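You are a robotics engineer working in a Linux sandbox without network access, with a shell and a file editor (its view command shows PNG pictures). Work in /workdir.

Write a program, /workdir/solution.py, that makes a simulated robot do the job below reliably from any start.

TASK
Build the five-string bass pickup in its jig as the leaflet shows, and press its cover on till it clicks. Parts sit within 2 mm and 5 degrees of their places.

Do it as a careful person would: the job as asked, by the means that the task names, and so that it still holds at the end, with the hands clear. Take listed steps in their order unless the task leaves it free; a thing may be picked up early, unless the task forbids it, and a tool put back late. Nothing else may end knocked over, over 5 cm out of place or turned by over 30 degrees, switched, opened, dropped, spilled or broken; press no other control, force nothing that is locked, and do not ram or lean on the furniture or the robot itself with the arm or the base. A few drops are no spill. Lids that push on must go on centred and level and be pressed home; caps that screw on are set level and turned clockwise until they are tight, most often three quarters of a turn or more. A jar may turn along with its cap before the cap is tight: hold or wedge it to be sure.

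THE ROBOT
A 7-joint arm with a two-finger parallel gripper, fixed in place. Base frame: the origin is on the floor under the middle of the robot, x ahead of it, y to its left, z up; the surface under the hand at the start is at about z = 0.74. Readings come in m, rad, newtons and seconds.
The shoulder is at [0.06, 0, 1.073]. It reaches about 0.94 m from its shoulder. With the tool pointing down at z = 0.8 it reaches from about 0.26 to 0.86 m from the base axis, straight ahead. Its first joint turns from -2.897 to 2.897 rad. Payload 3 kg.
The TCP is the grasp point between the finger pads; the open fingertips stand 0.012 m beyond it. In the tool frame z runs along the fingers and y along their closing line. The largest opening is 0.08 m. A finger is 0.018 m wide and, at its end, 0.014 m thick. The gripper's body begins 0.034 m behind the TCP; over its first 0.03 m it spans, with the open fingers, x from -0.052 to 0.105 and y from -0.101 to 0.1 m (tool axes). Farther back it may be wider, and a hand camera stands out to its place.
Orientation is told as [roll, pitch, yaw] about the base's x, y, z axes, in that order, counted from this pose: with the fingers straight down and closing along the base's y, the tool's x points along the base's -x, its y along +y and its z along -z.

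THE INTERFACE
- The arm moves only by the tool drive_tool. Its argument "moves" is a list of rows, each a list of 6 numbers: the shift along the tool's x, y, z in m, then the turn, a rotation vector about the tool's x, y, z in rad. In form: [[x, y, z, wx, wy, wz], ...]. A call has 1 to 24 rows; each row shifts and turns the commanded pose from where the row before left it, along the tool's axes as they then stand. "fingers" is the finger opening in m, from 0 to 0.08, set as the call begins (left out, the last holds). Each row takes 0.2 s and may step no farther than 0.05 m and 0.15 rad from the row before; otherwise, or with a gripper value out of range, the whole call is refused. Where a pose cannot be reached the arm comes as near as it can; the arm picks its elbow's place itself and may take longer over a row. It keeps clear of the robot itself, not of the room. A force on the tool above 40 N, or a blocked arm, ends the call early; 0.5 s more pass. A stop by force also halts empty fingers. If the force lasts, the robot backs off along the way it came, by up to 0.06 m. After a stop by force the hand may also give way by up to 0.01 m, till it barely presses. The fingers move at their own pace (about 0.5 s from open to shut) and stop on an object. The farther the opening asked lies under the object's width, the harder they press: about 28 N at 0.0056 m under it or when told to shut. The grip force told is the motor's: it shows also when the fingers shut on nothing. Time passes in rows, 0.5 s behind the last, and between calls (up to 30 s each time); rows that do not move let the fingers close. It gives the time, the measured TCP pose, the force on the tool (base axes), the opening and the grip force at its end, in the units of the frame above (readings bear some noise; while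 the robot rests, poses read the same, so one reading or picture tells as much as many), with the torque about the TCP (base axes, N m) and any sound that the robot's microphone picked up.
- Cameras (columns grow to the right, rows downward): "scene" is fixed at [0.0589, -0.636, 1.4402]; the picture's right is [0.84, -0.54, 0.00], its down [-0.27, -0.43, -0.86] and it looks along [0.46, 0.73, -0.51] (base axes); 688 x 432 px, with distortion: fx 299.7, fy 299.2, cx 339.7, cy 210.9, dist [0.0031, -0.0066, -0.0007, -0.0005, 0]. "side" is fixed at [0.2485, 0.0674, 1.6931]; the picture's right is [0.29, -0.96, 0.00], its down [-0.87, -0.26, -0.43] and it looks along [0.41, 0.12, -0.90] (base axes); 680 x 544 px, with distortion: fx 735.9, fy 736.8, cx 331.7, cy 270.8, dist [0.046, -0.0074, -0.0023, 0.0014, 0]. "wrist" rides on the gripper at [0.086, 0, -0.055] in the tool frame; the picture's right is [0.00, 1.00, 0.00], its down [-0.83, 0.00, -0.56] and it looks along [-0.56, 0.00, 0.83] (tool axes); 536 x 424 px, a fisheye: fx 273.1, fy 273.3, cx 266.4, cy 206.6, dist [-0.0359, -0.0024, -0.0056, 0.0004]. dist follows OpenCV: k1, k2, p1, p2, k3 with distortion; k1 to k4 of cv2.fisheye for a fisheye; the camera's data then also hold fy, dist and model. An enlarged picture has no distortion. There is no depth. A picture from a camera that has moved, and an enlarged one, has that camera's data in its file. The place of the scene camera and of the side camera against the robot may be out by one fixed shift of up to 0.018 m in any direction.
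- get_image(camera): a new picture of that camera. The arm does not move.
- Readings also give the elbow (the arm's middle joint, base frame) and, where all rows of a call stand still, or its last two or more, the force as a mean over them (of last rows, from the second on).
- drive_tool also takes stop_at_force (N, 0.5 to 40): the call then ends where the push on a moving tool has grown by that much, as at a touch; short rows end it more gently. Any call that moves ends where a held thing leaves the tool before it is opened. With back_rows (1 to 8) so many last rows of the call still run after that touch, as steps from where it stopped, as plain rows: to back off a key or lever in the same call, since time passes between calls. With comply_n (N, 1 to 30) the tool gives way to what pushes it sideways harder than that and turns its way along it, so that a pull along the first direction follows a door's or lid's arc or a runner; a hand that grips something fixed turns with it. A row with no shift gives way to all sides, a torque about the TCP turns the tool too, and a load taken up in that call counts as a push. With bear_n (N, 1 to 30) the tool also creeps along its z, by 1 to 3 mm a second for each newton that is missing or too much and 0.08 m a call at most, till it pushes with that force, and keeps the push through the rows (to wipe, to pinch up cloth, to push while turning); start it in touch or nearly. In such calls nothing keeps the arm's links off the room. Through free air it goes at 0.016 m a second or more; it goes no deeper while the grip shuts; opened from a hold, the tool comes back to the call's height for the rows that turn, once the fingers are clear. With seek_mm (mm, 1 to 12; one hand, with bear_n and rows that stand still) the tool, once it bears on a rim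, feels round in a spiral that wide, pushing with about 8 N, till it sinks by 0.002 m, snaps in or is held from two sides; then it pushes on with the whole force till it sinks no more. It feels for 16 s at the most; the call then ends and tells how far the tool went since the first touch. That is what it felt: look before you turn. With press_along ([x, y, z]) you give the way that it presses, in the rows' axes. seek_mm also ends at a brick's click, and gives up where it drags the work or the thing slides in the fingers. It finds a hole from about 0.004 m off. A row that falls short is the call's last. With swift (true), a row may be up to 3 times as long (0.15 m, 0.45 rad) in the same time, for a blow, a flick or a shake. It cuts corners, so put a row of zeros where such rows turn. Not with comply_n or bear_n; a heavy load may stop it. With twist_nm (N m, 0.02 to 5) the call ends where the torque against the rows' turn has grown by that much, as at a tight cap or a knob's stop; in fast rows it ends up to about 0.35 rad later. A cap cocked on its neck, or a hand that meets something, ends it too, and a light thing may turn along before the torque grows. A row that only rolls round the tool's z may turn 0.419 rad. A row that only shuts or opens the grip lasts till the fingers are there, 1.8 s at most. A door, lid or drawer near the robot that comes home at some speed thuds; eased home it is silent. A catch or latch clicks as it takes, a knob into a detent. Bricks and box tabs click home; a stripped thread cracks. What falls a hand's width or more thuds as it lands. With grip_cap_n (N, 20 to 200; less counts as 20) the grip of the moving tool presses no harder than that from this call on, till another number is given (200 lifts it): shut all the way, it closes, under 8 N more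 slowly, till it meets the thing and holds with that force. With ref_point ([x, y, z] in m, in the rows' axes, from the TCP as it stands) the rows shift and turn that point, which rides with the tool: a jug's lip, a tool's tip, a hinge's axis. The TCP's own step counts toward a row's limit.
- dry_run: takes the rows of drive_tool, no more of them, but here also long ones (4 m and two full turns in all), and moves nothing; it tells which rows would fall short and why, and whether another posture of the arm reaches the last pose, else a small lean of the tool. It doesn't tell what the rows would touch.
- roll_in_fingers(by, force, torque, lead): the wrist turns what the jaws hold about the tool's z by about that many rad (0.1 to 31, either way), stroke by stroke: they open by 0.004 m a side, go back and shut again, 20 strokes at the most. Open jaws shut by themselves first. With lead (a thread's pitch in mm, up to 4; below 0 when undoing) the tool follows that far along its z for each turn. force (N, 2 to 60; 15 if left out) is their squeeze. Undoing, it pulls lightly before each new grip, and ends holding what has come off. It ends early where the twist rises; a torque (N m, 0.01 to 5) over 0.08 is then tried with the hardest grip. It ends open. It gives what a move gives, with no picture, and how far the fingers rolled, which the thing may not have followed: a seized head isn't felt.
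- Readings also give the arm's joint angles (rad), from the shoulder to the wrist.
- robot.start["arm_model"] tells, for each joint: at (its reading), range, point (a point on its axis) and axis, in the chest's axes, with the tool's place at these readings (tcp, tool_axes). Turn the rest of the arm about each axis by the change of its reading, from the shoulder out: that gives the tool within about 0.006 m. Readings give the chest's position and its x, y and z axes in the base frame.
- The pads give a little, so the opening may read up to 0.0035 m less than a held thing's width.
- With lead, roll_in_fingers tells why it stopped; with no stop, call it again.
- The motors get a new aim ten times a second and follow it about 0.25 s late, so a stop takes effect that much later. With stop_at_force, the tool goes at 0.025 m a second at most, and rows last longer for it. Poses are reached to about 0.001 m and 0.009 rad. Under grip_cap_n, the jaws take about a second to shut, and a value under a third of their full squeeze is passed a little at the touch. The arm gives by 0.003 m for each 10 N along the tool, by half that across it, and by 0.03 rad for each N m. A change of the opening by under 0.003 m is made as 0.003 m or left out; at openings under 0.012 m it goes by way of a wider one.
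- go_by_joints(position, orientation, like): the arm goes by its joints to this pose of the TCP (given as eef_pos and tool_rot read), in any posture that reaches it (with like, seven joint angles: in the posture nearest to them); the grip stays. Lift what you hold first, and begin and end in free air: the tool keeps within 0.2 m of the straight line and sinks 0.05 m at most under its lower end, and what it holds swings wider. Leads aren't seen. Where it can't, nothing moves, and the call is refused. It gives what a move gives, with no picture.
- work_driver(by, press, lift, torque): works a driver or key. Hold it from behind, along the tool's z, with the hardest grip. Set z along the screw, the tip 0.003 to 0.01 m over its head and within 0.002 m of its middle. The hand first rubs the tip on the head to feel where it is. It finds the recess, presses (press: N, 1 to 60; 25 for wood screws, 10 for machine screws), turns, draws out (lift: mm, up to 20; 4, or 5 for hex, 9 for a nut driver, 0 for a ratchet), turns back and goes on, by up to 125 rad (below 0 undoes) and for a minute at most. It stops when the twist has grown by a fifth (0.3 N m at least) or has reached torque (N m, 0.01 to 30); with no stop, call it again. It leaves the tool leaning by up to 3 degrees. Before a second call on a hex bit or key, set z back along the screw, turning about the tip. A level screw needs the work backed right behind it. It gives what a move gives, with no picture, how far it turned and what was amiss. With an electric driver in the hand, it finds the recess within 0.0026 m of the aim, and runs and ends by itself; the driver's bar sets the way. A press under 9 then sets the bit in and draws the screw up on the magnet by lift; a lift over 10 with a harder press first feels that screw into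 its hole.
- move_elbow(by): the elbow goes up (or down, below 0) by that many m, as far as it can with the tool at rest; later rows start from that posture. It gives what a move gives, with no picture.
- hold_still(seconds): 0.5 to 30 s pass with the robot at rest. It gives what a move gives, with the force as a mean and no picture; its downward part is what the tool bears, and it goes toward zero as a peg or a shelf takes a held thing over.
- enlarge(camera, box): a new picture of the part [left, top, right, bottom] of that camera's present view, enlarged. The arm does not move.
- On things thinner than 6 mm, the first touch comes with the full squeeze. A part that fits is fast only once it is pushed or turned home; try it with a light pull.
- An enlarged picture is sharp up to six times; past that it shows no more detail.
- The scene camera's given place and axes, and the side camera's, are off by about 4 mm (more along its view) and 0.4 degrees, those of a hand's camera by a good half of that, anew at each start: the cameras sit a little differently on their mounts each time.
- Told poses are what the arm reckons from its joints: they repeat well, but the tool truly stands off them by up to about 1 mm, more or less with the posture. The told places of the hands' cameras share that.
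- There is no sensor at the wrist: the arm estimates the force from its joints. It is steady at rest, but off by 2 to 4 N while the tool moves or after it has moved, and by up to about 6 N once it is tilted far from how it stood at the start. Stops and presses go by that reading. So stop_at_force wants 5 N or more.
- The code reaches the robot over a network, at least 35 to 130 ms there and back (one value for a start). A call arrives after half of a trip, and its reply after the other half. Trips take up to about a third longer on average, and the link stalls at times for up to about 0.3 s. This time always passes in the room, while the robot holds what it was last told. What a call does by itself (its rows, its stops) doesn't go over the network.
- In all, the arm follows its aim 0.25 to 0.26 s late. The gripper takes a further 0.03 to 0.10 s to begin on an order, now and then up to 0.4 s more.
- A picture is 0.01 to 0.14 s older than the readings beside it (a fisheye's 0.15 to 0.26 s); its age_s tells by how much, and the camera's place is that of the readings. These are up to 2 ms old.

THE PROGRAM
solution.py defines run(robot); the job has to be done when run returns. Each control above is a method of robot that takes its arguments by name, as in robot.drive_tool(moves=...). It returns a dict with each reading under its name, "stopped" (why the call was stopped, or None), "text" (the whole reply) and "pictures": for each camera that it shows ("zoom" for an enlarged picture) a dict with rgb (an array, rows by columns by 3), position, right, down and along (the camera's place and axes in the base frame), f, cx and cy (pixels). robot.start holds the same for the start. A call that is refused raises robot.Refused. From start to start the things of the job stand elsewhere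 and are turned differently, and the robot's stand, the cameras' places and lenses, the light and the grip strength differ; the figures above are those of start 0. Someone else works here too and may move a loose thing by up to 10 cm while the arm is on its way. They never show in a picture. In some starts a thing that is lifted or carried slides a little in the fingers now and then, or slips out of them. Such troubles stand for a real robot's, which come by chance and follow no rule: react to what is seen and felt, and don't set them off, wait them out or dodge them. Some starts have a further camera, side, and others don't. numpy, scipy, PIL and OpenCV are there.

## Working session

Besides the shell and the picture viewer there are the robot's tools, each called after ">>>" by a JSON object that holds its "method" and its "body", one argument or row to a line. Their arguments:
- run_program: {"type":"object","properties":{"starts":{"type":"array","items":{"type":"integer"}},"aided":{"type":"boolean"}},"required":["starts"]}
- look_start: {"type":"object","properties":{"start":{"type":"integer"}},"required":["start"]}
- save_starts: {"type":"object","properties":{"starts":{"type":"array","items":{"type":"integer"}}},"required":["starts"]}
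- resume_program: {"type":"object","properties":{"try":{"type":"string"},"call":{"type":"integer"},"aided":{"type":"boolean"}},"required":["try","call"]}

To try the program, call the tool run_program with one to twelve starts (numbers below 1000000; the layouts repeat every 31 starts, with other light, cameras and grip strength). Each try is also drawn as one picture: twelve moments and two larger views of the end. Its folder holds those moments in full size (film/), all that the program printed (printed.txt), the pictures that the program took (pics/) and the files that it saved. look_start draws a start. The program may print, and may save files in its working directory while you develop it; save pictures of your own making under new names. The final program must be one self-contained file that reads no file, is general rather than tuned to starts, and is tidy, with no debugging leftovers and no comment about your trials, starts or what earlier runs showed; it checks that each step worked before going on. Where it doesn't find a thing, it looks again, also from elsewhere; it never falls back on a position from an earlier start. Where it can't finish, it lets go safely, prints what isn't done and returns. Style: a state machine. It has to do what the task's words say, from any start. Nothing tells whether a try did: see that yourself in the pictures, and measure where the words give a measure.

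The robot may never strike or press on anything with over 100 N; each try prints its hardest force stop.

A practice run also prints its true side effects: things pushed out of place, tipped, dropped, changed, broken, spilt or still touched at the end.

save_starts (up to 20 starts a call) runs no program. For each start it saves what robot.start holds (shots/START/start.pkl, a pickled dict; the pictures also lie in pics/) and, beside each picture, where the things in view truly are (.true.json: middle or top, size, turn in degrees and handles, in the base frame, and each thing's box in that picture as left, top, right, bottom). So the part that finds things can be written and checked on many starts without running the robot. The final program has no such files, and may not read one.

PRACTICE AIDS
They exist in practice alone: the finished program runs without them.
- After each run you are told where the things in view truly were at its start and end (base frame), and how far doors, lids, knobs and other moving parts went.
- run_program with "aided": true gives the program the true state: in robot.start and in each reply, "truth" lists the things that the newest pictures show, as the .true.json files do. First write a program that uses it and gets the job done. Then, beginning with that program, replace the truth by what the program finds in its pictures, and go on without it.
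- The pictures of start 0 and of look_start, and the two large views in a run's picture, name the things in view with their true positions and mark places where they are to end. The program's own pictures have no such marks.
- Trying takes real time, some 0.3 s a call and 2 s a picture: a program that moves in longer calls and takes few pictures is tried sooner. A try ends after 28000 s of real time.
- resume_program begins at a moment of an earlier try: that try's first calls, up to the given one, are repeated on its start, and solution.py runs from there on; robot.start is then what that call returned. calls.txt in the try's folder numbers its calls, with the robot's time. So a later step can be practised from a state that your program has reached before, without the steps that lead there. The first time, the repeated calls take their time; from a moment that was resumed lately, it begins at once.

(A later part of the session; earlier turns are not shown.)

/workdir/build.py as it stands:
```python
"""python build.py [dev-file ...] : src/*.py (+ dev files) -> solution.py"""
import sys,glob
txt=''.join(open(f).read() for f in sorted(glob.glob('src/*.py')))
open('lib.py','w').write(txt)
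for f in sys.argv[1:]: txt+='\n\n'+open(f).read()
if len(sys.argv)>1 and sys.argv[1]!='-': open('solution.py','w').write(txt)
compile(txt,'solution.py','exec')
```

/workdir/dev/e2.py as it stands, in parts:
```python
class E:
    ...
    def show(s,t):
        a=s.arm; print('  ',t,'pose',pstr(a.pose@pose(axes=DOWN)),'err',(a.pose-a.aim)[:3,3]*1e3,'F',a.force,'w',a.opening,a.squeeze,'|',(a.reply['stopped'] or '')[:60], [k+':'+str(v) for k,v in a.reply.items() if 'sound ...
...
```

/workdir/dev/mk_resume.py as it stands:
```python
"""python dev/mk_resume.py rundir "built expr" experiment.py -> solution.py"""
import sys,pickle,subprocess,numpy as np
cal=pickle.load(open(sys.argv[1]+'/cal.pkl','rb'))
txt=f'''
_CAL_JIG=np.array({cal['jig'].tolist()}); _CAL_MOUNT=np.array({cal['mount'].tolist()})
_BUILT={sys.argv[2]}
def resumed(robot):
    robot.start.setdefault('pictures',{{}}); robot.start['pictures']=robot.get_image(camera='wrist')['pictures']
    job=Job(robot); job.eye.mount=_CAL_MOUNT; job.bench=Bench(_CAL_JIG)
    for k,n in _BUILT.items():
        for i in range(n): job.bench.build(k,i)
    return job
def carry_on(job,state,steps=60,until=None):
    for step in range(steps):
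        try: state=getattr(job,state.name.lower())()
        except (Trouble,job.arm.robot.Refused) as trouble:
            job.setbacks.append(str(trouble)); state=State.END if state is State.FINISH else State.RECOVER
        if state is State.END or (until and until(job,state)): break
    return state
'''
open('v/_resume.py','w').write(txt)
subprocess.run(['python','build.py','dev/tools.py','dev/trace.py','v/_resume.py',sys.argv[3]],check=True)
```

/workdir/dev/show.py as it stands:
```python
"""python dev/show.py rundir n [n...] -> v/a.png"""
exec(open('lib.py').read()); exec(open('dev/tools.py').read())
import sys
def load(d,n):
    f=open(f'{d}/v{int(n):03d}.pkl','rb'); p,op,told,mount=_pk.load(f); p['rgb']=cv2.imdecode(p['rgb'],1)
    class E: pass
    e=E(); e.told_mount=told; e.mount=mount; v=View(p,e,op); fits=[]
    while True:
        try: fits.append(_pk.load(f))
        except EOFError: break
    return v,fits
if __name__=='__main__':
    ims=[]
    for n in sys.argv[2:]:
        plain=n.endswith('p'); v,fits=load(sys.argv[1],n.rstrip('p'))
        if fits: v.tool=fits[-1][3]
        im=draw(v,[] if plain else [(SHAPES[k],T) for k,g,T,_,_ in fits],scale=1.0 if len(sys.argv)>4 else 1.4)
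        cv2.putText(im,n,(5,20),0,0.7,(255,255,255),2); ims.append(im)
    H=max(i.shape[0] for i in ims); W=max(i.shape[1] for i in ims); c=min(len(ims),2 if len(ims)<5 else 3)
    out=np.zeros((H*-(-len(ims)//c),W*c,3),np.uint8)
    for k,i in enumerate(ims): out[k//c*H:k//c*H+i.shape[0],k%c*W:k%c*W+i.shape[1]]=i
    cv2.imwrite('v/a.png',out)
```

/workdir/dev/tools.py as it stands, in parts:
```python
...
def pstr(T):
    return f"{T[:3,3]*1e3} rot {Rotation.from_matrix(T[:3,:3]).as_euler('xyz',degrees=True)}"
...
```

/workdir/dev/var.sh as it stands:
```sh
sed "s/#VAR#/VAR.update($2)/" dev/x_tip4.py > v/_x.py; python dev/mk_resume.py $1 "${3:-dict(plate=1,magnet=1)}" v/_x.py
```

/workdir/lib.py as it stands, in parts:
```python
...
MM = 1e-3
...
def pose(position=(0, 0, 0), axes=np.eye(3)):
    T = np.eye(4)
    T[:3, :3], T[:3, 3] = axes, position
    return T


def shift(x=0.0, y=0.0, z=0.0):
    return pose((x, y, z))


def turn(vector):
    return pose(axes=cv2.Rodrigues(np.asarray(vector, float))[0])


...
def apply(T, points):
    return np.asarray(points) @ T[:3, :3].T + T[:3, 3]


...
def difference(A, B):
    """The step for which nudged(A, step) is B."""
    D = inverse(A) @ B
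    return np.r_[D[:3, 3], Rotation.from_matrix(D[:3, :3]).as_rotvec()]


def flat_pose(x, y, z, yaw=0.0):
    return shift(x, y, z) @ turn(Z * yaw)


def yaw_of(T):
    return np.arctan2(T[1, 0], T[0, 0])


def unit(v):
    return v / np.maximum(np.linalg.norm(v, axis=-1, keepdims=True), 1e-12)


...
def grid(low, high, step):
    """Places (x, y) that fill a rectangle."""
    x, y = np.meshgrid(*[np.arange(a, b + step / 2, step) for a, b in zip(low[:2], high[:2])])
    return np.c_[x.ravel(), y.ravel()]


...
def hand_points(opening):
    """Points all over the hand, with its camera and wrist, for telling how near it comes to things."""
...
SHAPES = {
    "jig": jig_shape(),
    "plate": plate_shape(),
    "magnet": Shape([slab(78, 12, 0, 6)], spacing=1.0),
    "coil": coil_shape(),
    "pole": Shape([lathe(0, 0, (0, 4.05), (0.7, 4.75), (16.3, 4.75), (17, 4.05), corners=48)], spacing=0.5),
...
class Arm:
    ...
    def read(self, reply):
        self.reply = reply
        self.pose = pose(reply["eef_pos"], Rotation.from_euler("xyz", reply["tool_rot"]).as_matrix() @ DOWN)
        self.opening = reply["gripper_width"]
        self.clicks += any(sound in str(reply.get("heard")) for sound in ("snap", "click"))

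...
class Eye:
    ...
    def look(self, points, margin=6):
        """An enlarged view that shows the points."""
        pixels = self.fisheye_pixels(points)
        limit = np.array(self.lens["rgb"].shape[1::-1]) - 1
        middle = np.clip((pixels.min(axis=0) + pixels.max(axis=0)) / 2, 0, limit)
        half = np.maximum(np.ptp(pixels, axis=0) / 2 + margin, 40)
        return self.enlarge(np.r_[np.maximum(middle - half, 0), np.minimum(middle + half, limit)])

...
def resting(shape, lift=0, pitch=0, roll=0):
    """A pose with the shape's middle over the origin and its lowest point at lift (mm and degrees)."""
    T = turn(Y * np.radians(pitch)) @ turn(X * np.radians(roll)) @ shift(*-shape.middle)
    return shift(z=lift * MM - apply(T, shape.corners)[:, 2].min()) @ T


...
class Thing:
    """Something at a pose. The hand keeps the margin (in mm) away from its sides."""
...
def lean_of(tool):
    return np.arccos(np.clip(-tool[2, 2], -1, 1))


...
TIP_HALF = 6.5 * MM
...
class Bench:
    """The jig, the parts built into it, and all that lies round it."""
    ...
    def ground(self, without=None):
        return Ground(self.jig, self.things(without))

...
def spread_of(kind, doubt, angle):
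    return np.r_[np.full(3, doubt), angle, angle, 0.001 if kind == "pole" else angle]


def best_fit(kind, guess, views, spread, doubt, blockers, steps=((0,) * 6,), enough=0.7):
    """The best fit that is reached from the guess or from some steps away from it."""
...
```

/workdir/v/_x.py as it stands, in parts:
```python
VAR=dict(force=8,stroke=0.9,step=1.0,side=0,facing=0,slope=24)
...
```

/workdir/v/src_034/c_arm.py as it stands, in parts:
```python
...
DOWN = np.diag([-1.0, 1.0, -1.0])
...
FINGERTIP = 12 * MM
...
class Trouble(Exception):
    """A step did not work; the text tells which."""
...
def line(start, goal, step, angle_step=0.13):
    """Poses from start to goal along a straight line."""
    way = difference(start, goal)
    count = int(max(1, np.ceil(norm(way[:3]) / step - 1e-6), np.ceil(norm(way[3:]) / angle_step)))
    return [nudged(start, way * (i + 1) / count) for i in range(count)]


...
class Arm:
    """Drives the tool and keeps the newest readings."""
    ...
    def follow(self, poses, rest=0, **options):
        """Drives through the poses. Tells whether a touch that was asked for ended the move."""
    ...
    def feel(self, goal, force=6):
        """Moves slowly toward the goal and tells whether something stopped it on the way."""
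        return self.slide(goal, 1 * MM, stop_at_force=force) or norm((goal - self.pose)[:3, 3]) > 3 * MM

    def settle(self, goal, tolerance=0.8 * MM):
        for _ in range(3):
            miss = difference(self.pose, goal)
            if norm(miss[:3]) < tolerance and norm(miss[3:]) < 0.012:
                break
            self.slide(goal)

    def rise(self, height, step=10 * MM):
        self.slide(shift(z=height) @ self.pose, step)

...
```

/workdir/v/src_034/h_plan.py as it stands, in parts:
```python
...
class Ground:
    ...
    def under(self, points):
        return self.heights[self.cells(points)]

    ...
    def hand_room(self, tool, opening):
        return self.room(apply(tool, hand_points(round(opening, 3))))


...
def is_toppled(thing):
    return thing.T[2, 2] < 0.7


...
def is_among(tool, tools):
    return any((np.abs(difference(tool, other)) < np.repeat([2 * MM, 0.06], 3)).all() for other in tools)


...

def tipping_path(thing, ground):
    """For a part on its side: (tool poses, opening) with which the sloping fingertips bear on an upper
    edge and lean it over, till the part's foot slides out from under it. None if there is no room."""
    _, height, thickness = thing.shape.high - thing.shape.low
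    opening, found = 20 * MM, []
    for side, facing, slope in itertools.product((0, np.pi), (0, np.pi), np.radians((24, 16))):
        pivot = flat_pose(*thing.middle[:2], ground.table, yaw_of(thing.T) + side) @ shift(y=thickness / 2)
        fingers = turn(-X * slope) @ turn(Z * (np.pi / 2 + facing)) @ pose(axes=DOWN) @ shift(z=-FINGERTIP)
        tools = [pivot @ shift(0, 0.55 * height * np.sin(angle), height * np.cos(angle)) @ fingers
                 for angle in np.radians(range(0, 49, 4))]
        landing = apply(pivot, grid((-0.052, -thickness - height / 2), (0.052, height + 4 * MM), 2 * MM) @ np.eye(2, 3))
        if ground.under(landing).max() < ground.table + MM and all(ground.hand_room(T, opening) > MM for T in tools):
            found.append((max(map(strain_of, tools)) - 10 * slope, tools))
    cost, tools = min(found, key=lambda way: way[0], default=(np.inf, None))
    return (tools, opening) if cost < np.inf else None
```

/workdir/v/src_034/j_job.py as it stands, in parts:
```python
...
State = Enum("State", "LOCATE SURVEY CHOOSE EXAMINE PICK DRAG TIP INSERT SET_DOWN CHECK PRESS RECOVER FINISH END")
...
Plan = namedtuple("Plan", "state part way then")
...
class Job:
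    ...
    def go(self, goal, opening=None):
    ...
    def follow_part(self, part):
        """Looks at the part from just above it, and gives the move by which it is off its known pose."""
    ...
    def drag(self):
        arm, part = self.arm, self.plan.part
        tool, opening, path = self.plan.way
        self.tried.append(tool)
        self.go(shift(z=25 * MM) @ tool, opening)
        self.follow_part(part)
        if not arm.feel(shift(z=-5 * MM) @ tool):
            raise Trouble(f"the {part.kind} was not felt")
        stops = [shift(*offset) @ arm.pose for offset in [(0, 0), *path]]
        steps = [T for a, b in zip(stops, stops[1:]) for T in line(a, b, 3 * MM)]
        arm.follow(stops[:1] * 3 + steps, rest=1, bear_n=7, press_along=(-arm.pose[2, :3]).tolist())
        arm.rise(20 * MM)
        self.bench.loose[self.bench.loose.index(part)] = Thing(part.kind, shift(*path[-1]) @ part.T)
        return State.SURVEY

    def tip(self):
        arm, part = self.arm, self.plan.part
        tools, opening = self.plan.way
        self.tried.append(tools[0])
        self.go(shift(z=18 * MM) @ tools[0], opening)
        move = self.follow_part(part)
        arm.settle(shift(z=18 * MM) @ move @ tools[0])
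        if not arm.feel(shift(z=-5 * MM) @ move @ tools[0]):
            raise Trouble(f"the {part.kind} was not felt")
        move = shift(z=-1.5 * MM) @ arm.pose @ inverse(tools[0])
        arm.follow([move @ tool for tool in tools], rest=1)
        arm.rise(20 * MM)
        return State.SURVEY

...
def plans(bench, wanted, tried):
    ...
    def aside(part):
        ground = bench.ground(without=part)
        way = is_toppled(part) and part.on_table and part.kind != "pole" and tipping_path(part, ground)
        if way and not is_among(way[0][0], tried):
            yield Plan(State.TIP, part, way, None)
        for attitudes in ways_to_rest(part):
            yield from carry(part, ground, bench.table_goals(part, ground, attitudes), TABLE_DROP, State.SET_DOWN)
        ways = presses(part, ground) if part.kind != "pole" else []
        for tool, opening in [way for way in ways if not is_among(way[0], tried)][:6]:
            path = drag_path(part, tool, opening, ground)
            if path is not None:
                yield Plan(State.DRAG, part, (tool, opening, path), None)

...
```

>>> {"method": "resume_program", "body": {
  "try": "034_start273",
  "call": 245
}}

```text
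start 273: the program ran to its end; ended at 483 s after 15 calls; force stops 0; side effects: none; picture: runs/036_start273/film.png
truly, at the start (base frame, m): brass baseplate middle [0.624, 0.053, 0.757], turned 0.0 degrees; bar magnet middle [0.778, -0.024, 0.746], turned 94.0 degrees; pickup coil middle [0.685, -0.064, 0.746], turned -169.0 degrees; bar magnet middle [0.544, -0.188, 0.755], turned -139.0 degrees; pickup coil middle [0.683, -0.228, 0.754], turned -32.0 degrees; steel pole middle [0.52, -0.263, 0.748], turned -70.0 degrees; steel pole middle [0.644, -0.489, 0.748], turned 144.0 degrees; steel pole middle [0.398, -0.153, 0.748], turned 5.0 degrees; steel pole middle [0.539, -0.349, 0.756], turned 22.0 degrees; steel pole middle [0.448, -0.335, 0.748], turned 136.0 degrees; steel pole middle [0.443, -0.172, 0.748], turned 102.0 degrees; steel pole middle [0.48, -0.13, 0.748], turned 114.0 degrees; steel pole middle [0.697, -0.285, 0.748], turned 114.0 degrees; steel pole middle [0.688, -0.154, 0.748], turned -90.0 degrees; steel pole middle [0.555, -0.093, 0.748], turned 19.0 degrees; pickup cover middle [0.711, -0.386, 0.75], turned 88.0 degrees
truly, at the end (base frame, m): brass baseplate middle [0.599, -0.19, 0.77], turned 90.0 degrees; bar magnet middle [0.489, 0.097, 0.743], turned 61.0 degrees; pickup coil middle [0.685, -0.064, 0.746], turned -169.0 degrees; bar magnet middle [0.61, -0.19, 0.767], turned -90.0 degrees; pickup coil middle [0.683, -0.228, 0.754], turned -32.0 degrees; steel pole middle [0.52, -0.263, 0.748], turned -70.0 degrees; steel pole middle [0.644, -0.489, 0.748], turned 144.0 degrees; steel pole middle [0.398, -0.153, 0.748], turned 5.0 degrees; steel pole middle [0.539, -0.349, 0.756], turned 22.0 degrees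; steel pole middle [0.448, -0.335, 0.748], turned 136.0 degrees; steel pole middle [0.443, -0.172, 0.748], turned 102.0 degrees; steel pole middle [0.48, -0.13, 0.748], turned 114.0 degrees; steel pole middle [0.697, -0.285, 0.748], turned 114.0 degrees; steel pole middle [0.688, -0.154, 0.748], turned -90.0 degrees; steel pole middle [0.555, -0.093, 0.748], turned 19.0 degrees; pickup cover middle [0.711, -0.386, 0.75], turned 88.0 degrees
strain 1.7380126779234981
True [0.4  0.23 1.31]
stroke [-9.36  5.39  0.  ] went [-9.4  4.9 -7.5] [0.3, -1.9, 3.3]
```

```bash
cd /workdir && bash dev/var.sh runs/034_start273 "side=1,facing=1"
```

```text
(no output)
```

>>> {"method": "resume_program", "body": {
  "try": "034_start273",
  "call": 245
}}

```text
start 273: the program ran to its end; ended at 482 s after 14 calls; force stops 0; side effects: none; picture: runs/037_start273/film.png
truly, at the start (base frame, m): brass baseplate middle [0.624, 0.053, 0.757], turned 0.0 degrees; bar magnet middle [0.778, -0.024, 0.746], turned 94.0 degrees; pickup coil middle [0.685, -0.064, 0.746], turned -169.0 degrees; bar magnet middle [0.544, -0.188, 0.755], turned -139.0 degrees; pickup coil middle [0.683, -0.228, 0.754], turned -32.0 degrees; steel pole middle [0.52, -0.263, 0.748], turned -70.0 degrees; steel pole middle [0.644, -0.489, 0.748], turned 144.0 degrees; steel pole middle [0.398, -0.153, 0.748], turned 5.0 degrees; steel pole middle [0.539, -0.349, 0.756], turned 22.0 degrees; steel pole middle [0.448, -0.335, 0.748], turned 136.0 degrees; steel pole middle [0.443, -0.172, 0.748], turned 102.0 degrees; steel pole middle [0.48, -0.13, 0.748], turned 114.0 degrees; steel pole middle [0.697, -0.285, 0.748], turned 114.0 degrees; steel pole middle [0.688, -0.154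, 0.748], turned -90.0 degrees; steel pole middle [0.555, -0.093, 0.748], turned 19.0 degrees; pickup cover middle [0.711, -0.386, 0.75], turned 88.0 degrees
truly, at the end (base frame, m): 
strain 1.7453910468657203
True [ 1.23 -0.11  1.13]
stroke [ 9.36 -5.39  0.  ] went [ 8.7 -5.3 -7.8] [0.1, -0.2, 6.4]
```

```bash
cd /workdir && bash dev/var.sh runs/034_start273 "side=1,facing=0,slope=16"
```

```text
(no output)
```

>>> {"method": "resume_program", "body": {
  "try": "034_start273",
  "call": 245
}}

```text
start 273: the program ran to its end; ended at 478 s after 14 calls; force stops 0; side effects: none; picture: runs/038_start273/film.png
truly, at the start (base frame, m): brass baseplate middle [0.624, 0.053, 0.757], turned 0.0 degrees; bar magnet middle [0.778, -0.024, 0.746], turned 94.0 degrees; pickup coil middle [0.685, -0.064, 0.746], turned -169.0 degrees; bar magnet middle [0.544, -0.188, 0.755], turned -139.0 degrees; pickup coil middle [0.683, -0.228, 0.754], turned -32.0 degrees; steel pole middle [0.52, -0.263, 0.748], turned -70.0 degrees; steel pole middle [0.644, -0.489, 0.748], turned 144.0 degrees; steel pole middle [0.398, -0.153, 0.748], turned 5.0 degrees; steel pole middle [0.539, -0.349, 0.756], turned 22.0 degrees; steel pole middle [0.448, -0.335, 0.748], turned 136.0 degrees; steel pole middle [0.443, -0.172, 0.748], turned 102.0 degrees; steel pole middle [0.48, -0.13, 0.748], turned 114.0 degrees; steel pole middle [0.697, -0.285, 0.748], turned 114.0 degrees; steel pole middle [0.688, -0.154, 0.748], turned -90.0 degrees; steel pole middle [0.555, -0.093, 0.748], turned 19.0 degrees; pickup cover middle [0.711, -0.386, 0.75], turned 88.0 degrees
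truly, at the end (base frame, m): brass baseplate middle [0.599, -0.19, 0.77], turned 90.0 degrees; bar magnet middle [0.497, 0.093, 0.743], turned 60.0 degrees; pickup coil middle [0.685, -0.064, 0.746], turned -169.0 degrees; bar magnet middle [0.61, -0.19, 0.767], turned -90.0 degrees; pickup coil middle [0.683, -0.228, 0.754], turned -32.0 degrees; steel pole middle [0.52, -0.263, 0.748], turned -70.0 degrees; steel pole middle [0.644, -0.489, 0.748], turned 144.0 degrees; steel pole middle [0.398, -0.153, 0.748], turned 5.0 degrees; steel pole middle [0.539, -0.349, 0.756], turned 22.0 degrees; steel pole middle [0.448, -0.335, 0.748], turned 136.0 degrees; steel pole middle [0.443, -0.172, 0.748], turned 102.0 degrees; steel pole middle [0.48, -0.13, 0.748], turned 114.0 degrees; steel pole middle [0.697, -0.285, 0.748], turned 114.0 degrees; steel pole middle [0.688, -0.154, 0.748], turned -90.0 degrees; steel pole middle [0.555, -0.093, 0.748], turned 19.0 degrees; pickup cover middle [0.711, -0.386, 0.75], turned 88.0 degrees
strain 1.2921705379549162
True [0.88 0.01 1.29]
stroke [ 9.36 -5.39  0.  ] went [ 8.2 -4.9 -6.2] [0.1, -1.2, -0.1]
```

```bash
cd /workdir && grep -B8 -A1 "== tip" runs/030_start226/log.txt | grep -vE "pole|tray|holder|leaflet" | head -30; grep -E "^   +(tray|holder)" runs/030_start226/log.txt | head -2; grep -B6 "== tip" runs/023_start176/log.txt | head -8; head -3 runs/025_start176/calls.txt
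```

```text
      fit jig v[45] [0.09 0.26 0.2 ] [-0.   -0.04  0.01] 0.77
      fit coil v[44, 45] [-0.47 -0.28 -0.55] [ 0.89  0.01 -0.3 ] 0.82
== choose call174 t314 coil
    EXAMINE None coil [391.54 419.99 751.57] 0.0s
== examine call174 t314 coil
      seen coil v46 [ 0.12  0.16 -0.  ] 0.64 True tilt 90.0
== choose call178 t321 coil
    TIP None coil [391.66 420.15 751.57] 0.0s
== tip call178 t321 coil
      fit coil v[47] [ 0.22 -0.05 -0.35] [-0.   -0.11 -0.  ] 0.74
--
== choose call218 t374 coil
    EXAMINE None coil [394.39 423.34 751.57] 0.0s
== examine call218 t374 coil
      seen coil v63 [0.64 0.29 0.  ] 0.64 True tilt 90.0
== choose call222 t405 coil
    TIP None coil [395.02 423.62 751.57] 0.0s
== tip call222 t405 coil
      fit coil v[64] [ 0.35 -0.1   0.17] [-0.   -0.12 -0.  ] 0.74
    tray [282.75 598.37 748.07] 0.77 True 
    holder [569.12 312.92 746.87] 0.94 True 
== choose call288 t470 coil
    EXAMINE None coil [507.79  95.29 751.72] 0.0s
== examine call288 t470 coil
      seen coil v84 [0.76 0.96 0.  ] 0.66 True tilt 90.0
== choose call292 t475 coil
    TIP None coil [508.55  96.24 751.72] 0.0s
== tip call292 t475 coil
--
1 2.1 s drive_tool
2 2.2 s enlarge
3 4.9 s drive_tool
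```

```bash
cd /workdir && python dev/show.py runs/037_start273 1p 2p; awk '$2>310 && $2<325' runs/030_start226/calls.txt | tr '\n' ';'; python - <<'E'
exec(open('dev/show.py').read().split("if __name__")[0])
v,f=load('runs/030_start226',46); print(pstr(f[-1][2]))
v,f=load('runs/023_start176',84); print(pstr(f[-1][2]))
E
awk '$2>466 && $2<478' runs/023_start176/calls.txt | tr '\n' ';'
```

```text
171 312.1 s drive_tool;172 313.6 s drive_tool;173 313.7 s enlarge;174 315.3 s drive_tool;175 319.7 s drive_tool;176 321.2 s drive_tool;177 321.3 s enlarge;178 323.1 s drive_tool;[387.19 416.14 751.57] rot [ 90.    -0.   131.97]
[503.35  99.25 751.72] rot [90.    0.   59.92]
285 466.9 s drive_tool;286 468.3 s drive_tool;287 470.0 s drive_tool;288 471.4 s drive_tool;289 473.9 s drive_tool;290 475.3 s drive_tool;291 475.3 s enlarge;292 476.9 s drive_tool;
```

View /workdir/v/a.png

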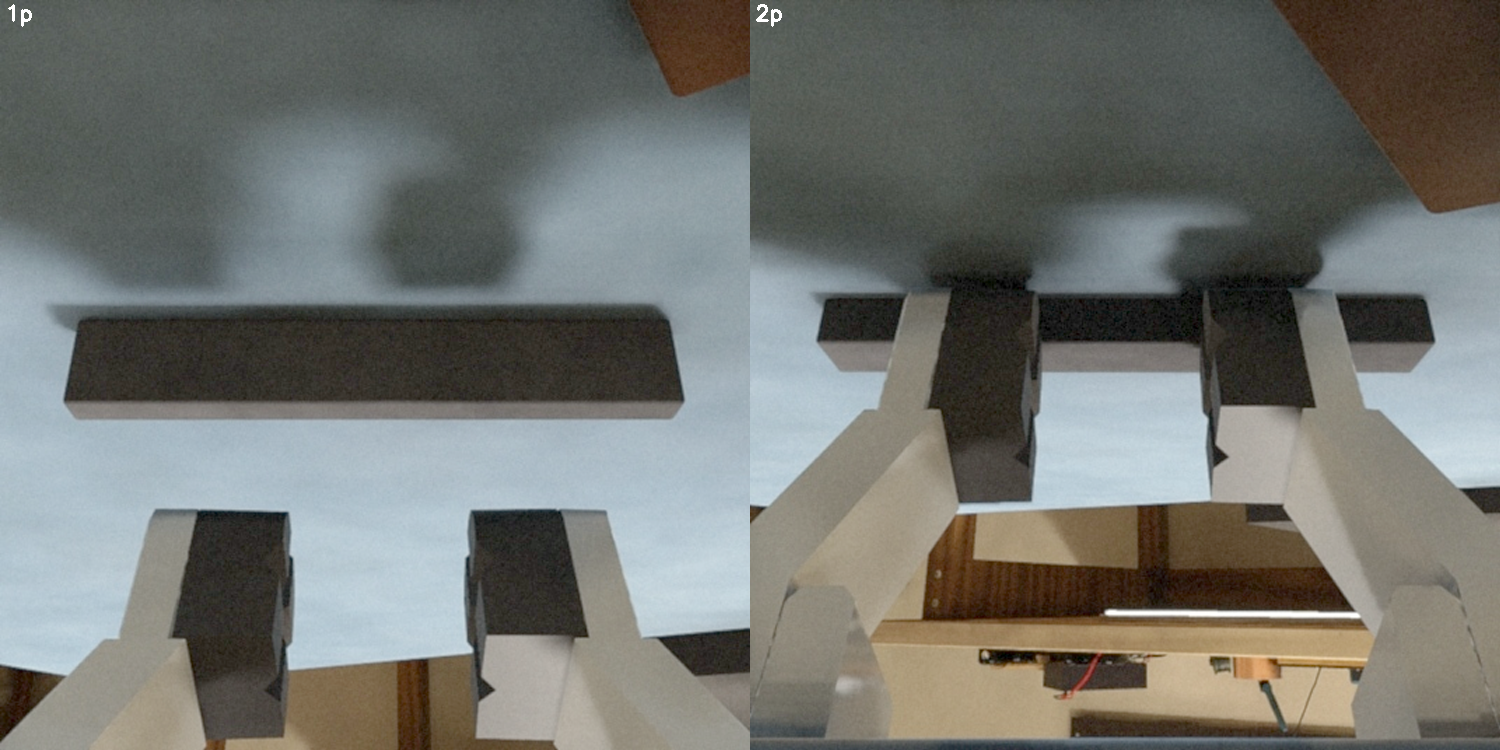

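```bash
cd /workdir && python - <<'E'
s=open('src/c_arm.py').read()
old='''    def settle(self, goal, tolerance=0.8 * MM):'''
new='''    def rub(self, path, step, force):
        """Bears down on what the fingertips touch and drives them through the level shifts of the path."""
        stops = [shift(*offset) @ self.pose for offset in [(0, 0), *path]]
        steps = [T for a, b in zip(stops, stops[1:]) for T in line(a, b, step)]
        self.follow(stops[:1] * 3 + steps, rest=1, bear_n=force, press_along=(-self.pose[2, :3]).tolist())

    def settle(self, goal, tolerance=0.8 * MM):'''
assert old in s; open('src/c_arm.py','w').write(s.replace(old,new))

s=open('src/h_plan.py').read()
old=s[s.index('def tipping_path('):]
new='''def tipping_ways(thing, ground):
    """For a part on its side: (tool pose, opening, path) with which the sloping fingertips bear on an
    upper edge and lean the part over till it falls flat; the best first."""
    _, height, thickness = thing.shape.high - thing.shape.low
    opening, stroke, found = 20 * MM, 0.9 * height, []
    for side, facing, slope in itertools.product((0, np.pi), (0, np.pi), np.radians((24, 16))):
        pivot = flat_pose(*thing.middle[:2], ground.table, yaw_of(thing.T) + side) @ shift(y=thickness / 2)
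        fingers = turn(-X * slope) @ turn(Z * (np.pi / 2 + facing)) @ pose(axes=DOWN) @ shift(z=-FINGERTIP)
        tools = [pivot @ shift(0, y, z) @ fingers for z in (height, thickness) for y in (0, stroke / 2, stroke)]
        landing = apply(pivot, grid((-0.052, -thickness - height / 2), (0.052, height + 4 * MM), 2 * MM) @ np.eye(2, 3))
        if ground.under(landing).max() < ground.table + MM and all(ground.hand_room(T, opening) > MM for T in tools):
            found.append((max(map(strain_of, tools)) - 10 * slope, tools[0], opening, [pivot[:2, 1] * stroke]))
    return [way[1:] for way in sorted(found, key=lambda way: way[0]) if way[0] < np.inf]
'''
open('src/h_plan.py','w').write(s.replace(old,new))

s=open('src/j_job.py').read()
old='''        stops = [shift(*offset) @ arm.pose for offset in [(0, 0), *path]]
        steps = [T for a, b in zip(stops, stops[1:]) for T in line(a, b, 3 * MM)]
        arm.follow(stops[:1] * 3 + steps, rest=1, bear_n=7, press_along=(-arm.pose[2, :3]).tolist())
'''
new='''        arm.rub(path, 3 * MM, 7)
'''
assert old in s; s=s.replace(old,new)
old=s[s.index('        tools, opening = self.plan.way'):s.index('        arm.rise(20 * MM)\n        return State.SURVEY\n\n    def check')]
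new='''        tool, opening, path = self.plan.way
        self.tried.append(tool)
        self.go(shift(z=18 * MM) @ tool, opening)
        tool = self.follow_part(part) @ tool
        arm.settle(shift(z=18 * MM) @ tool)
        if not arm.feel(shift(z=-5 * MM) @ tool):
            raise Trouble(f"the {part.kind} was not felt")
        arm.rub(path, 1 * MM, 8)
'''
s=s.replace(old,new)
old='''        way = is_toppled(part) and part.on_table and part.kind != "pole" and tipping_path(part, ground)
        if way and not is_among(way[0][0], tried):
            yield Plan(State.TIP, part, way, None)
'''
new='''        if is_toppled(part) and part.on_table and part.kind != "pole":
            for way in sorted(tipping_ways(part, ground), key=lambda way: is_among(way[0], tried)):
                yield Plan(State.TIP, part, way, None)
'''
assert old in s; s=s.replace(old,new)
open('src/j_job.py','w').write(s)
E
awk 'length>120' src/*.py; grep -n "tipping_" src/*.py
cat > dev/x_tip5.py <<'E'
#VAR#
_rub=Arm.rub
def _rub2(self,path,step,force):
    p0=self.pose.copy()
    try: _rub(self,path,step,force)
    finally: print('stroke',np.array(path[-1])*1e3,'went',(self.pose-p0)[:3,3]*1e3,self.reply['wrist_force'])
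Arm.rub=_rub2
def run(robot):
    job=resumed(robot); arm=job.arm; b=job.bench
    b.tone=np.zeros(3); x,y,yaw=AT
    b.loose=[Thing('coil',flat_pose(x,y,b.table,np.radians(yaw))@resting(SHAPES['coil'],roll=90),on_table=True)]
    carry_on(job,State.CHOOSE,10,lambda j,s:s is State.TIP)
    ways=tipping_ways(job.plan.part,b.ground(without=job.plan.part)); print(len(ways))
    job.plan=job.plan._replace(way=ways[WAY]); print(pstr(job.plan.way[0]))
    carry_on(job,State.TIP,1); arm.rise(0.06)
    seen=Thing('coil',flat_pose(x,y,b.table,np.radians(yaw))); job.eye.look(seen.corners,25)
E
cat > dev/var.sh <<'E'
sed "s/#VAR#/$2/" dev/x_tip5.py > v/_x.py; python dev/mk_resume.py $1 "dict(plate=1,magnet=2,coil=1)" v/_x.py
E
bash dev/var.sh runs/030_start226 "AT=(0.39166,0.42015,132); WAY=0"
```

```text
src/h_plan.py:231:def tipping_ways(thing, ground):
src/j_job.py:389:            for way in sorted(tipping_ways(part, ground), key=lambda way: is_among(way[0], tried)):
```

>>> {"method": "resume_program", "body": {
  "try": "030_start226",
  "call": 177
}}

```text
start 226: the program ran to its end; ended at 345 s after 14 calls; force stops 0; side effects: none; picture: runs/039_start226/film.png
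truly, at the start (base frame, m): brass baseplate middle [0.127, 0.537, 0.748], turned 105.0 degrees; bar magnet middle [0.302, 0.457, 0.743], turned 146.0 degrees; pickup coil middle [0.39, 0.42, 0.751], turned 132.0 degrees; bar magnet middle [0.596, 0.476, 0.743], turned 74.0 degrees; pickup coil middle [0.384, 0.787, 0.746], turned -91.0 degrees; steel pole middle [0.326, 0.377, 0.748], turned -141.0 degrees; steel pole middle [0.441, 0.25, 0.748], turned 102.0 degrees; steel pole middle [0.681, 0.249, 0.748], turned -41.0 degrees; steel pole middle [0.424, 0.33, 0.748], turned 133.0 degrees; steel pole middle [0.547, 0.495, 0.748], turned 177.0 degrees; steel pole middle [0.467, 0.331, 0.748], turned 4.0 degrees; steel pole middle [0.577, 0.563, 0.748], turned 104.0 degrees; steel pole middle [0.497, 0.233, 0.748], turned 164.0 degrees; steel pole middle [0.547, 0.418, 0.748], turned 110.0 degrees; steel pole middle [0.462, 0.557, 0.748], turned -125.0 degrees; pickup cover middle [0.707, 0.412, 0.75], turned 35.0 degrees
truly, at the end (base frame, m): brass baseplate middle [0.451, 0.465, 0.77], turned 135.0 degrees; bar magnet middle [0.443, 0.457, 0.767], turned 135.0 degrees; pickup coil middle [0.396, 0.426, 0.751], turned 132.0 degrees; bar magnet middle [0.459, 0.473, 0.767], turned 135.0 degrees; pickup coil middle [0.459, 0.473, 0.776], turned -45.0 degrees; steel pole middle [0.326, 0.377, 0.748], turned -141.0 degrees; steel pole middle [0.441, 0.25, 0.748], turned 102.0 degrees; steel pole middle [0.681, 0.249, 0.748], turned -41.0 degrees; steel pole middle [0.424, 0.33, 0.748], turned 133.0 degrees; steel pole middle [0.547, 0.495, 0.748], turned 177.0 degrees; steel pole middle [0.467, 0.331, 0.748], turned 4.0 degrees; steel pole middle [0.577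, 0.563, 0.748], turned 104.0 degrees; steel pole middle [0.497, 0.233, 0.748], turned 164.0 degrees; steel pole middle [0.547, 0.418, 0.748], turned 110.0 degrees; steel pole middle [0.462, 0.557, 0.748], turned -125.0 degrees; pickup cover middle [0.707, 0.412, 0.75], turned 35.0 degrees
4
[383.25 412.46 773.53] rot [-180.     24.   -137.94]
stroke [-14.7  -13.26] went [-13.6 -12.  -18.6] [3.4, 3.8, 7.1]
tip(coil)
```

```bash
cd /workdir && bash dev/var.sh runs/023_start176 "AT=(0.50855,0.09624,60); WAY=0"
```

```text
(no output)
```

>>> {"method": "resume_program", "body": {
  "try": "023_start176",
  "call": 291
}}

```text
start 176: the program ran to its end; ended at 498 s after 14 calls; force stops 0; side effects: none; picture: runs/040_start176/film.png
truly, at the start (base frame, m): brass baseplate middle [0.539, -0.053, 0.76], turned -67.0 degrees; bar magnet middle [0.496, -0.207, 0.743], turned -143.0 degrees; pickup coil middle [0.666, 0.065, 0.746], turned 174.0 degrees; bar magnet middle [0.687, -0.068, 0.743], turned -5.0 degrees; pickup coil middle [0.784, 0.033, 0.751], turned 126.0 degrees; steel pole middle [0.643, -0.302, 0.748], turned 167.0 degrees; steel pole middle [0.409, -0.213, 0.748], turned 56.0 degrees; steel pole middle [0.684, -0.47, 0.748], turned 27.0 degrees; steel pole middle [0.457, -0.136, 0.748], turned 62.0 degrees; steel pole middle [0.475, -0.541, 0.748], turned -12.0 degrees; steel pole middle [0.555, -0.516, 0.748], turned -156.0 degrees; steel pole middle [0.742, -0.421, 0.748], turned -46.0 degrees; steel pole middle [0.67, -0.391, 0.748], turned 114.0 degrees; steel pole middle [0.67, -0.328, 0.748], turned -97.0 degrees; steel pole middle [0.679, -0.277, 0.748], turned -144.0 degrees; pickup cover middle [0.744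, -0.132, 0.75], turned -149.0 degrees
truly, at the end (base frame, m): brass baseplate middle [0.599, -0.19, 0.77], turned -90.0 degrees; bar magnet middle [0.61, -0.19, 0.767], turned -90.0 degrees; pickup coil middle [0.61, -0.19, 0.776], turned -90.0 degrees; bar magnet middle [0.587, -0.19, 0.767], turned 89.0 degrees; pickup coil middle [0.501, 0.1, 0.746], turned 58.0 degrees; steel pole middle [0.643, -0.302, 0.748], turned 167.0 degrees; steel pole middle [0.409, -0.213, 0.748], turned 56.0 degrees; steel pole middle [0.684, -0.47, 0.748], turned 27.0 degrees; steel pole middle [0.457, -0.136, 0.748], turned 62.0 degrees; steel pole middle [0.475, -0.541, 0.748], turned -12.0 degrees; steel pole middle [0.555, -0.516, 0.748], turned -156.0 degrees; steel pole middle [0.742, -0.421, 0.748], turned -46.0 degrees; steel pole middle [0.67, -0.391, 0.748], turned 114.0 degrees; steel pole middle [0.67, -0.328, 0.748], turned -97.0 degrees; steel pole middle [0.679, -0.277, 0.748], turned -144.0 degrees; pickup cover middle [0.744, -0.132, 0.75], turned -149.0 degrees
8
[518.15  91.18 773.69] rot [180. -24. 150.]
stroke [17.15 -9.9 ] went [ 16.1  -8.7 -18. ] [-3.4, 1.8, 5.2]
tip(coil)
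```

```bash
cd /workdir && python - <<'E'
s=open('src/h_plan.py').read()
old=s[s.index('def tipping_ways('):]
new='''def tipping_ways(thing, ground):
    """For a part on its side: (tool pose, opening, path) with which the edge of the sloping fingertips
    bears on it, just behind an upper edge, and leans it over till it falls flat; the best first."""
    _, height, thickness = thing.shape.high - thing.shape.low
    opening, stroke, found = 20 * MM, 0.9 * height, []
    for side, facing, slope in itertools.product((0, np.pi), (0, np.pi), np.radians((36, 28))):
        pivot = flat_pose(*thing.middle[:2], ground.table, yaw_of(thing.T) + side) @ shift(y=thickness / 2)
        fingers = turn(-X * slope) @ shift(0, -TIP_HALF, FINGERTIP) @ turn(Z * (np.pi / 2 + facing)) @ pose(axes=DOWN)
        tools = [pivot @ shift(0, y - 2 * MM, z) @ fingers for z in (height, 3 * MM) for y in (0, stroke / 2, stroke)]
        landing = apply(pivot, grid((-0.052, -thickness - height / 2), (0.052, height + 4 * MM), 2 * MM) @ np.eye(2, 3))
        if ground.under(landing).max() < ground.table + MM and all(ground.hand_room(T, opening) > MM for T in tools):
            found.append((max(map(strain_of, tools)) - 10 * slope, tools[0], opening, [pivot[:2, 1] * stroke]))
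    return [way[1:] for way in sorted(found, key=lambda way: way[0]) if way[0] < np.inf]
'''
open('src/h_plan.py','w').write(s.replace(old,new))
E
awk 'length>120' src/*.py; python build.py; python - <<'E'
exec(open('lib.py').read()); exec(open('dev/tools.py').read())
b=Bench(flat_pose(0.6,-0.19,0.74,-np.pi/2))
for kind in ('magnet','coil'):
  for x,y in ((0.35,0.1),(0.45,0.1),(0.6,0.1),(0.7,0.1),(0.78,0.1),(0.85,0.1)):
    o=[]
    for yaw in (0,30,60,90,120,150):
        t=Thing(kind,flat_pose(x,y,0.74,np.radians(yaw))@resting(SHAPES[kind],roll=90),on_table=True)
        w=tipping_ways(t,b.ground()); o.append((len(w),w and round(np.degrees(lean_of(w[0][0])))))
    print(kind,x,y,o)
t=Thing('magnet',flat_pose(0.5,0.1,0.74,0)@resting(SHAPES['magnet'],roll=90),on_table=True)
tool,op,path=tipping_ways(t,b.ground())[0]; P=apply(tool,hand_points(0.02)); print(P[P[:,2].argmin()]*1e3,path,b.ground().hand_room(tool,0.02))
E
bash dev/var.sh runs/030_start226 "AT=(0.39166,0.42015,132); WAY=0"
```

```text
magnet 0.35 0.1 [(2, 36), (2, 36), (0, []), (0, []), (0, []), (0, [])]
magnet 0.45 0.1 [(2, 36), (4, 36), (3, 36), (2, 36), (0, []), (1, 28)]
magnet 0.6 0.1 [(4, 36), (4, 36), (4, 36), (4, 36), (2, 36), (2, 36)]
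magnet 0.7 0.1 [(4, 36), (4, 36), (4, 36), (3, 36), (2, 36), (2, 36)]
magnet 0.78 0.1 [(4, 36), (4, 36), (2, 36), (2, 36), (0, []), (0, [])]
magnet 0.85 0.1 [(1, 28), (2, 36), (2, 36), (2, 36), (0, []), (0, [])]
coil 0.35 0.1 [(2, 36), (2, 36), (0, []), (0, []), (0, []), (0, [])]
coil 0.45 0.1 [(4, 36), (4, 36), (3, 36), (0, []), (0, []), (1, 28)]
coil 0.6 0.1 [(4, 36), (4, 36), (4, 36), (4, 36), (2, 36), (2, 36)]
coil 0.7 0.1 [(4, 36), (4, 36), (4, 36), (3, 36), (1, 28), (2, 36)]
coil 0.78 0.1 [(4, 36), (3, 36), (2, 36), (2, 36), (0, []), (0, [])]
coil 0.85 0.1 [(1, 28), (2, 36), (2, 36), (2, 36), (0, []), (0, [])]
[476.43 101.   752.  ] [array([0.  , 0.01])] 0.011999990463256838
```

>>> {"method": "resume_program", "body": {
  "try": "030_start226",
  "call": 177
}}

```text
start 226: the program ran to its end; ended at 351 s after 16 calls; force stops 0; side effects: none; picture: runs/041_start226/film.png
truly, at the start (base frame, m): brass baseplate middle [0.127, 0.537, 0.748], turned 105.0 degrees; bar magnet middle [0.302, 0.457, 0.743], turned 146.0 degrees; pickup coil middle [0.39, 0.42, 0.751], turned 132.0 degrees; bar magnet middle [0.596, 0.476, 0.743], turned 74.0 degrees; pickup coil middle [0.384, 0.787, 0.746], turned -91.0 degrees; steel pole middle [0.326, 0.377, 0.748], turned -141.0 degrees; steel pole middle [0.441, 0.25, 0.748], turned 102.0 degrees; steel pole middle [0.681, 0.249, 0.748], turned -41.0 degrees; steel pole middle [0.424, 0.33, 0.748], turned 133.0 degrees; steel pole middle [0.547, 0.495, 0.748], turned 177.0 degrees; steel pole middle [0.467, 0.331, 0.748], turned 4.0 degrees; steel pole middle [0.577, 0.563, 0.748], turned 104.0 degrees; steel pole middle [0.497, 0.233, 0.748], turned 164.0 degrees; steel pole middle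 [0.547, 0.418, 0.748], turned 110.0 degrees; steel pole middle [0.462, 0.557, 0.748], turned -125.0 degrees; pickup cover middle [0.707, 0.412, 0.75], turned 35.0 degrees
truly, at the end (base frame, m): brass baseplate middle [0.451, 0.465, 0.77], turned 135.0 degrees; bar magnet middle [0.443, 0.457, 0.767], turned 135.0 degrees; pickup coil middle [0.393, 0.423, 0.751], turned 132.0 degrees; bar magnet middle [0.459, 0.473, 0.767], turned 135.0 degrees; pickup coil middle [0.459, 0.473, 0.776], turned -45.0 degrees; steel pole middle [0.326, 0.377, 0.748], turned -141.0 degrees; steel pole middle [0.441, 0.25, 0.748], turned 102.0 degrees; steel pole middle [0.681, 0.249, 0.748], turned -41.0 degrees; steel pole middle [0.424, 0.33, 0.748], turned 133.0 degrees; steel pole middle [0.547, 0.495, 0.748], turned 177.0 degrees; steel pole middle [0.467, 0.331, 0.748], turned 4.0 degrees; steel pole middle [0.577, 0.563, 0.748], turned 104.0 degrees; steel pole middle [0.497, 0.233, 0.748], turned 164.0 degrees; steel pole middle [0.547, 0.418, 0.748], turned 110.0 degrees; steel pole middle [0.462, 0.557, 0.748], turned -125.0 degrees; pickup cover middle [0.707, 0.412, 0.75], turned 35.0 degrees
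2
[387.31 416.6  776.09] rot [180.   -36.    42.01]
stroke [-14.71 -13.25] went [-15.  -13.5 -21.4] [0.2, 0.7, 3.6]
tip(coil)
```

```bash
cd /workdir && cat > dev/x_tip6.py <<'E'
#VAR#
def run(robot):
    job=resumed(robot); arm=job.arm; b=job.bench
    b.tone=np.zeros(3); x,y,yaw=AT
    b.loose=[Thing('coil',flat_pose(x,y,b.table,np.radians(yaw))@resting(SHAPES['coil'],roll=90),on_table=True)]
    carry_on(job,State.CHOOSE,10,lambda j,s:s is State.TIP)
    part=job.plan.part; tool,opening,path=tipping_ways(part,b.ground(without=part))[WAY]
    job.go(shift(z=18*MM)@tool,opening); tool=job.follow_part(part)@tool
    arm.settle(shift(z=18*MM)@tool); arm.feel(shift(z=-5*MM)@tool); T=part.T; u=unit(np.r_[path[0],0])
    for k in range(6):
        if k: arm.rub([path[0]/5],1*MM,8)
        v=job.eye.look(part.corners,20)
        steps=[(0,0,z*MM,r,0,0) for z in (0,3,-3) for r in (0,0.15,-0.15,0.4,-0.4)]
        T,q=best_fit('coil',T,[v],spread_of('coil',3*MM,0.2),4*MM,(),steps,0.8); d=(arm.pose-tool)[:3,3]*1e3; c=(apply(T,part.shape.middle)-part.middle)*1e3
        print(k,f'hand fwd {d@u:.1f} up {d[2]:.1f}',arm.reply['wrist_force'],f'coil fwd {c@u:.1f} up {c[2]:.1f}',np.degrees(difference(part.T,T)[3:]),round(q,2),v.n)
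    arm.rise(0.02)
E
sed "s/#VAR#/AT=(0.39166,0.42015,132); WAY=0/" dev/x_tip6.py > v/_x.py; python dev/mk_resume.py runs/030_start226 "dict(plate=1,magnet=2,coil=1)" v/_x.py
```

```text
(no output)
```

>>> {"method": "resume_program", "body": {
  "try": "030_start226",
  "call": 177
}}

```text
start 226: the program ran to its end; ended at 356 s after 24 calls; force stops 0; side effects: none; picture: runs/042_start226/film.png
truly, at the start (base frame, m): brass baseplate middle [0.127, 0.537, 0.748], turned 105.0 degrees; bar magnet middle [0.302, 0.457, 0.743], turned 146.0 degrees; pickup coil middle [0.39, 0.42, 0.751], turned 132.0 degrees; bar magnet middle [0.596, 0.476, 0.743], turned 74.0 degrees; pickup coil middle [0.384, 0.787, 0.746], turned -91.0 degrees; steel pole middle [0.326, 0.377, 0.748], turned -141.0 degrees; steel pole middle [0.441, 0.25, 0.748], turned 102.0 degrees; steel pole middle [0.681, 0.249, 0.748], turned -41.0 degrees; steel pole middle [0.424, 0.33, 0.748], turned 133.0 degrees; steel pole middle [0.547, 0.495, 0.748], turned 177.0 degrees; steel pole middle [0.467, 0.331, 0.748], turned 4.0 degrees; steel pole middle [0.577, 0.563, 0.748], turned 104.0 degrees; steel pole middle [0.497, 0.233, 0.748], turned 164.0 degrees; steel pole middle [0.547, 0.418, 0.748], turned 110.0 degrees; steel pole middle [0.462, 0.557, 0.748], turned -125.0 degrees; pickup cover middle [0.707, 0.412, 0.75], turned 35.0 degrees
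truly, at the end (base frame, m): brass baseplate middle [0.451, 0.465, 0.77], turned 135.0 degrees; bar magnet middle [0.443, 0.457, 0.767], turned 135.0 degrees; pickup coil middle [0.388, 0.419, 0.746], turned 131.0 degrees; bar magnet middle [0.459, 0.473, 0.767], turned 135.0 degrees; pickup coil middle [0.459, 0.473, 0.776], turned -45.0 degrees; steel pole middle [0.326, 0.377, 0.748], turned -141.0 degrees; steel pole middle [0.441, 0.25, 0.748], turned 102.0 degrees; steel pole middle [0.681, 0.249, 0.748], turned -41.0 degrees; steel pole middle [0.424, 0.33, 0.748], turned 133.0 degrees; steel pole middle [0.547, 0.495, 0.748], turned 177.0 degrees; steel pole middle [0.467, 0.331, 0.748], turned 4.0 degrees; steel pole middle [0.577, 0.563, 0.748], turned 104.0 degrees; steel pole middle [0.497, 0.233, 0.748], turned 164.0 degrees; steel pole middle [0.547, 0.418, 0.748], turned 110.0 degrees; steel pole middle [0.462, 0.557, 0.748], turned -125.0 degrees; pickup cover middle [0.707, 0.412, 0.75], turned 35.0 degrees
0 hand fwd 0.1 up 1.9 [-0.4, 0.2, 1.5] coil fwd 0.2 up -0.3 [ 0.2  -0.28 -0.5 ] 0.64 2
1 hand fwd 3.9 up 1.3 [0.9, -0.9, 7.1] coil fwd 2.8 up 0.9 [-2.65 -0.33 -0.06] 0.54 3
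2 hand fwd 8.4 up -2.5 [1.1, 1.0, 3.8] coil fwd 2.6 up 1.9 [-40.15   0.48  -1.09] 0.69 4
3 hand fwd 12.5 up -11.4 [0.3, 0.6, -0.4] coil fwd 4.6 up -5.7 [-74.94  -0.42  -0.35] 0.72 5
4 hand fwd 15.8 up -14.4 [-0.2, 0.7, 7.4] coil fwd 2.9 up -5.5 [-87.4   -0.19  -0.59] 0.85 6
5 hand fwd 20.3 up -17.7 [0.6, 1.3, 5.8] coil fwd 3.0 up -5.5 [-89.83  -0.4   -0.62] 0.91 7
```

```bash
cd /workdir && python dev/show.py runs/042_start226 2p 3p 4p 5p 6p 7p
```

```text
(no output)
```

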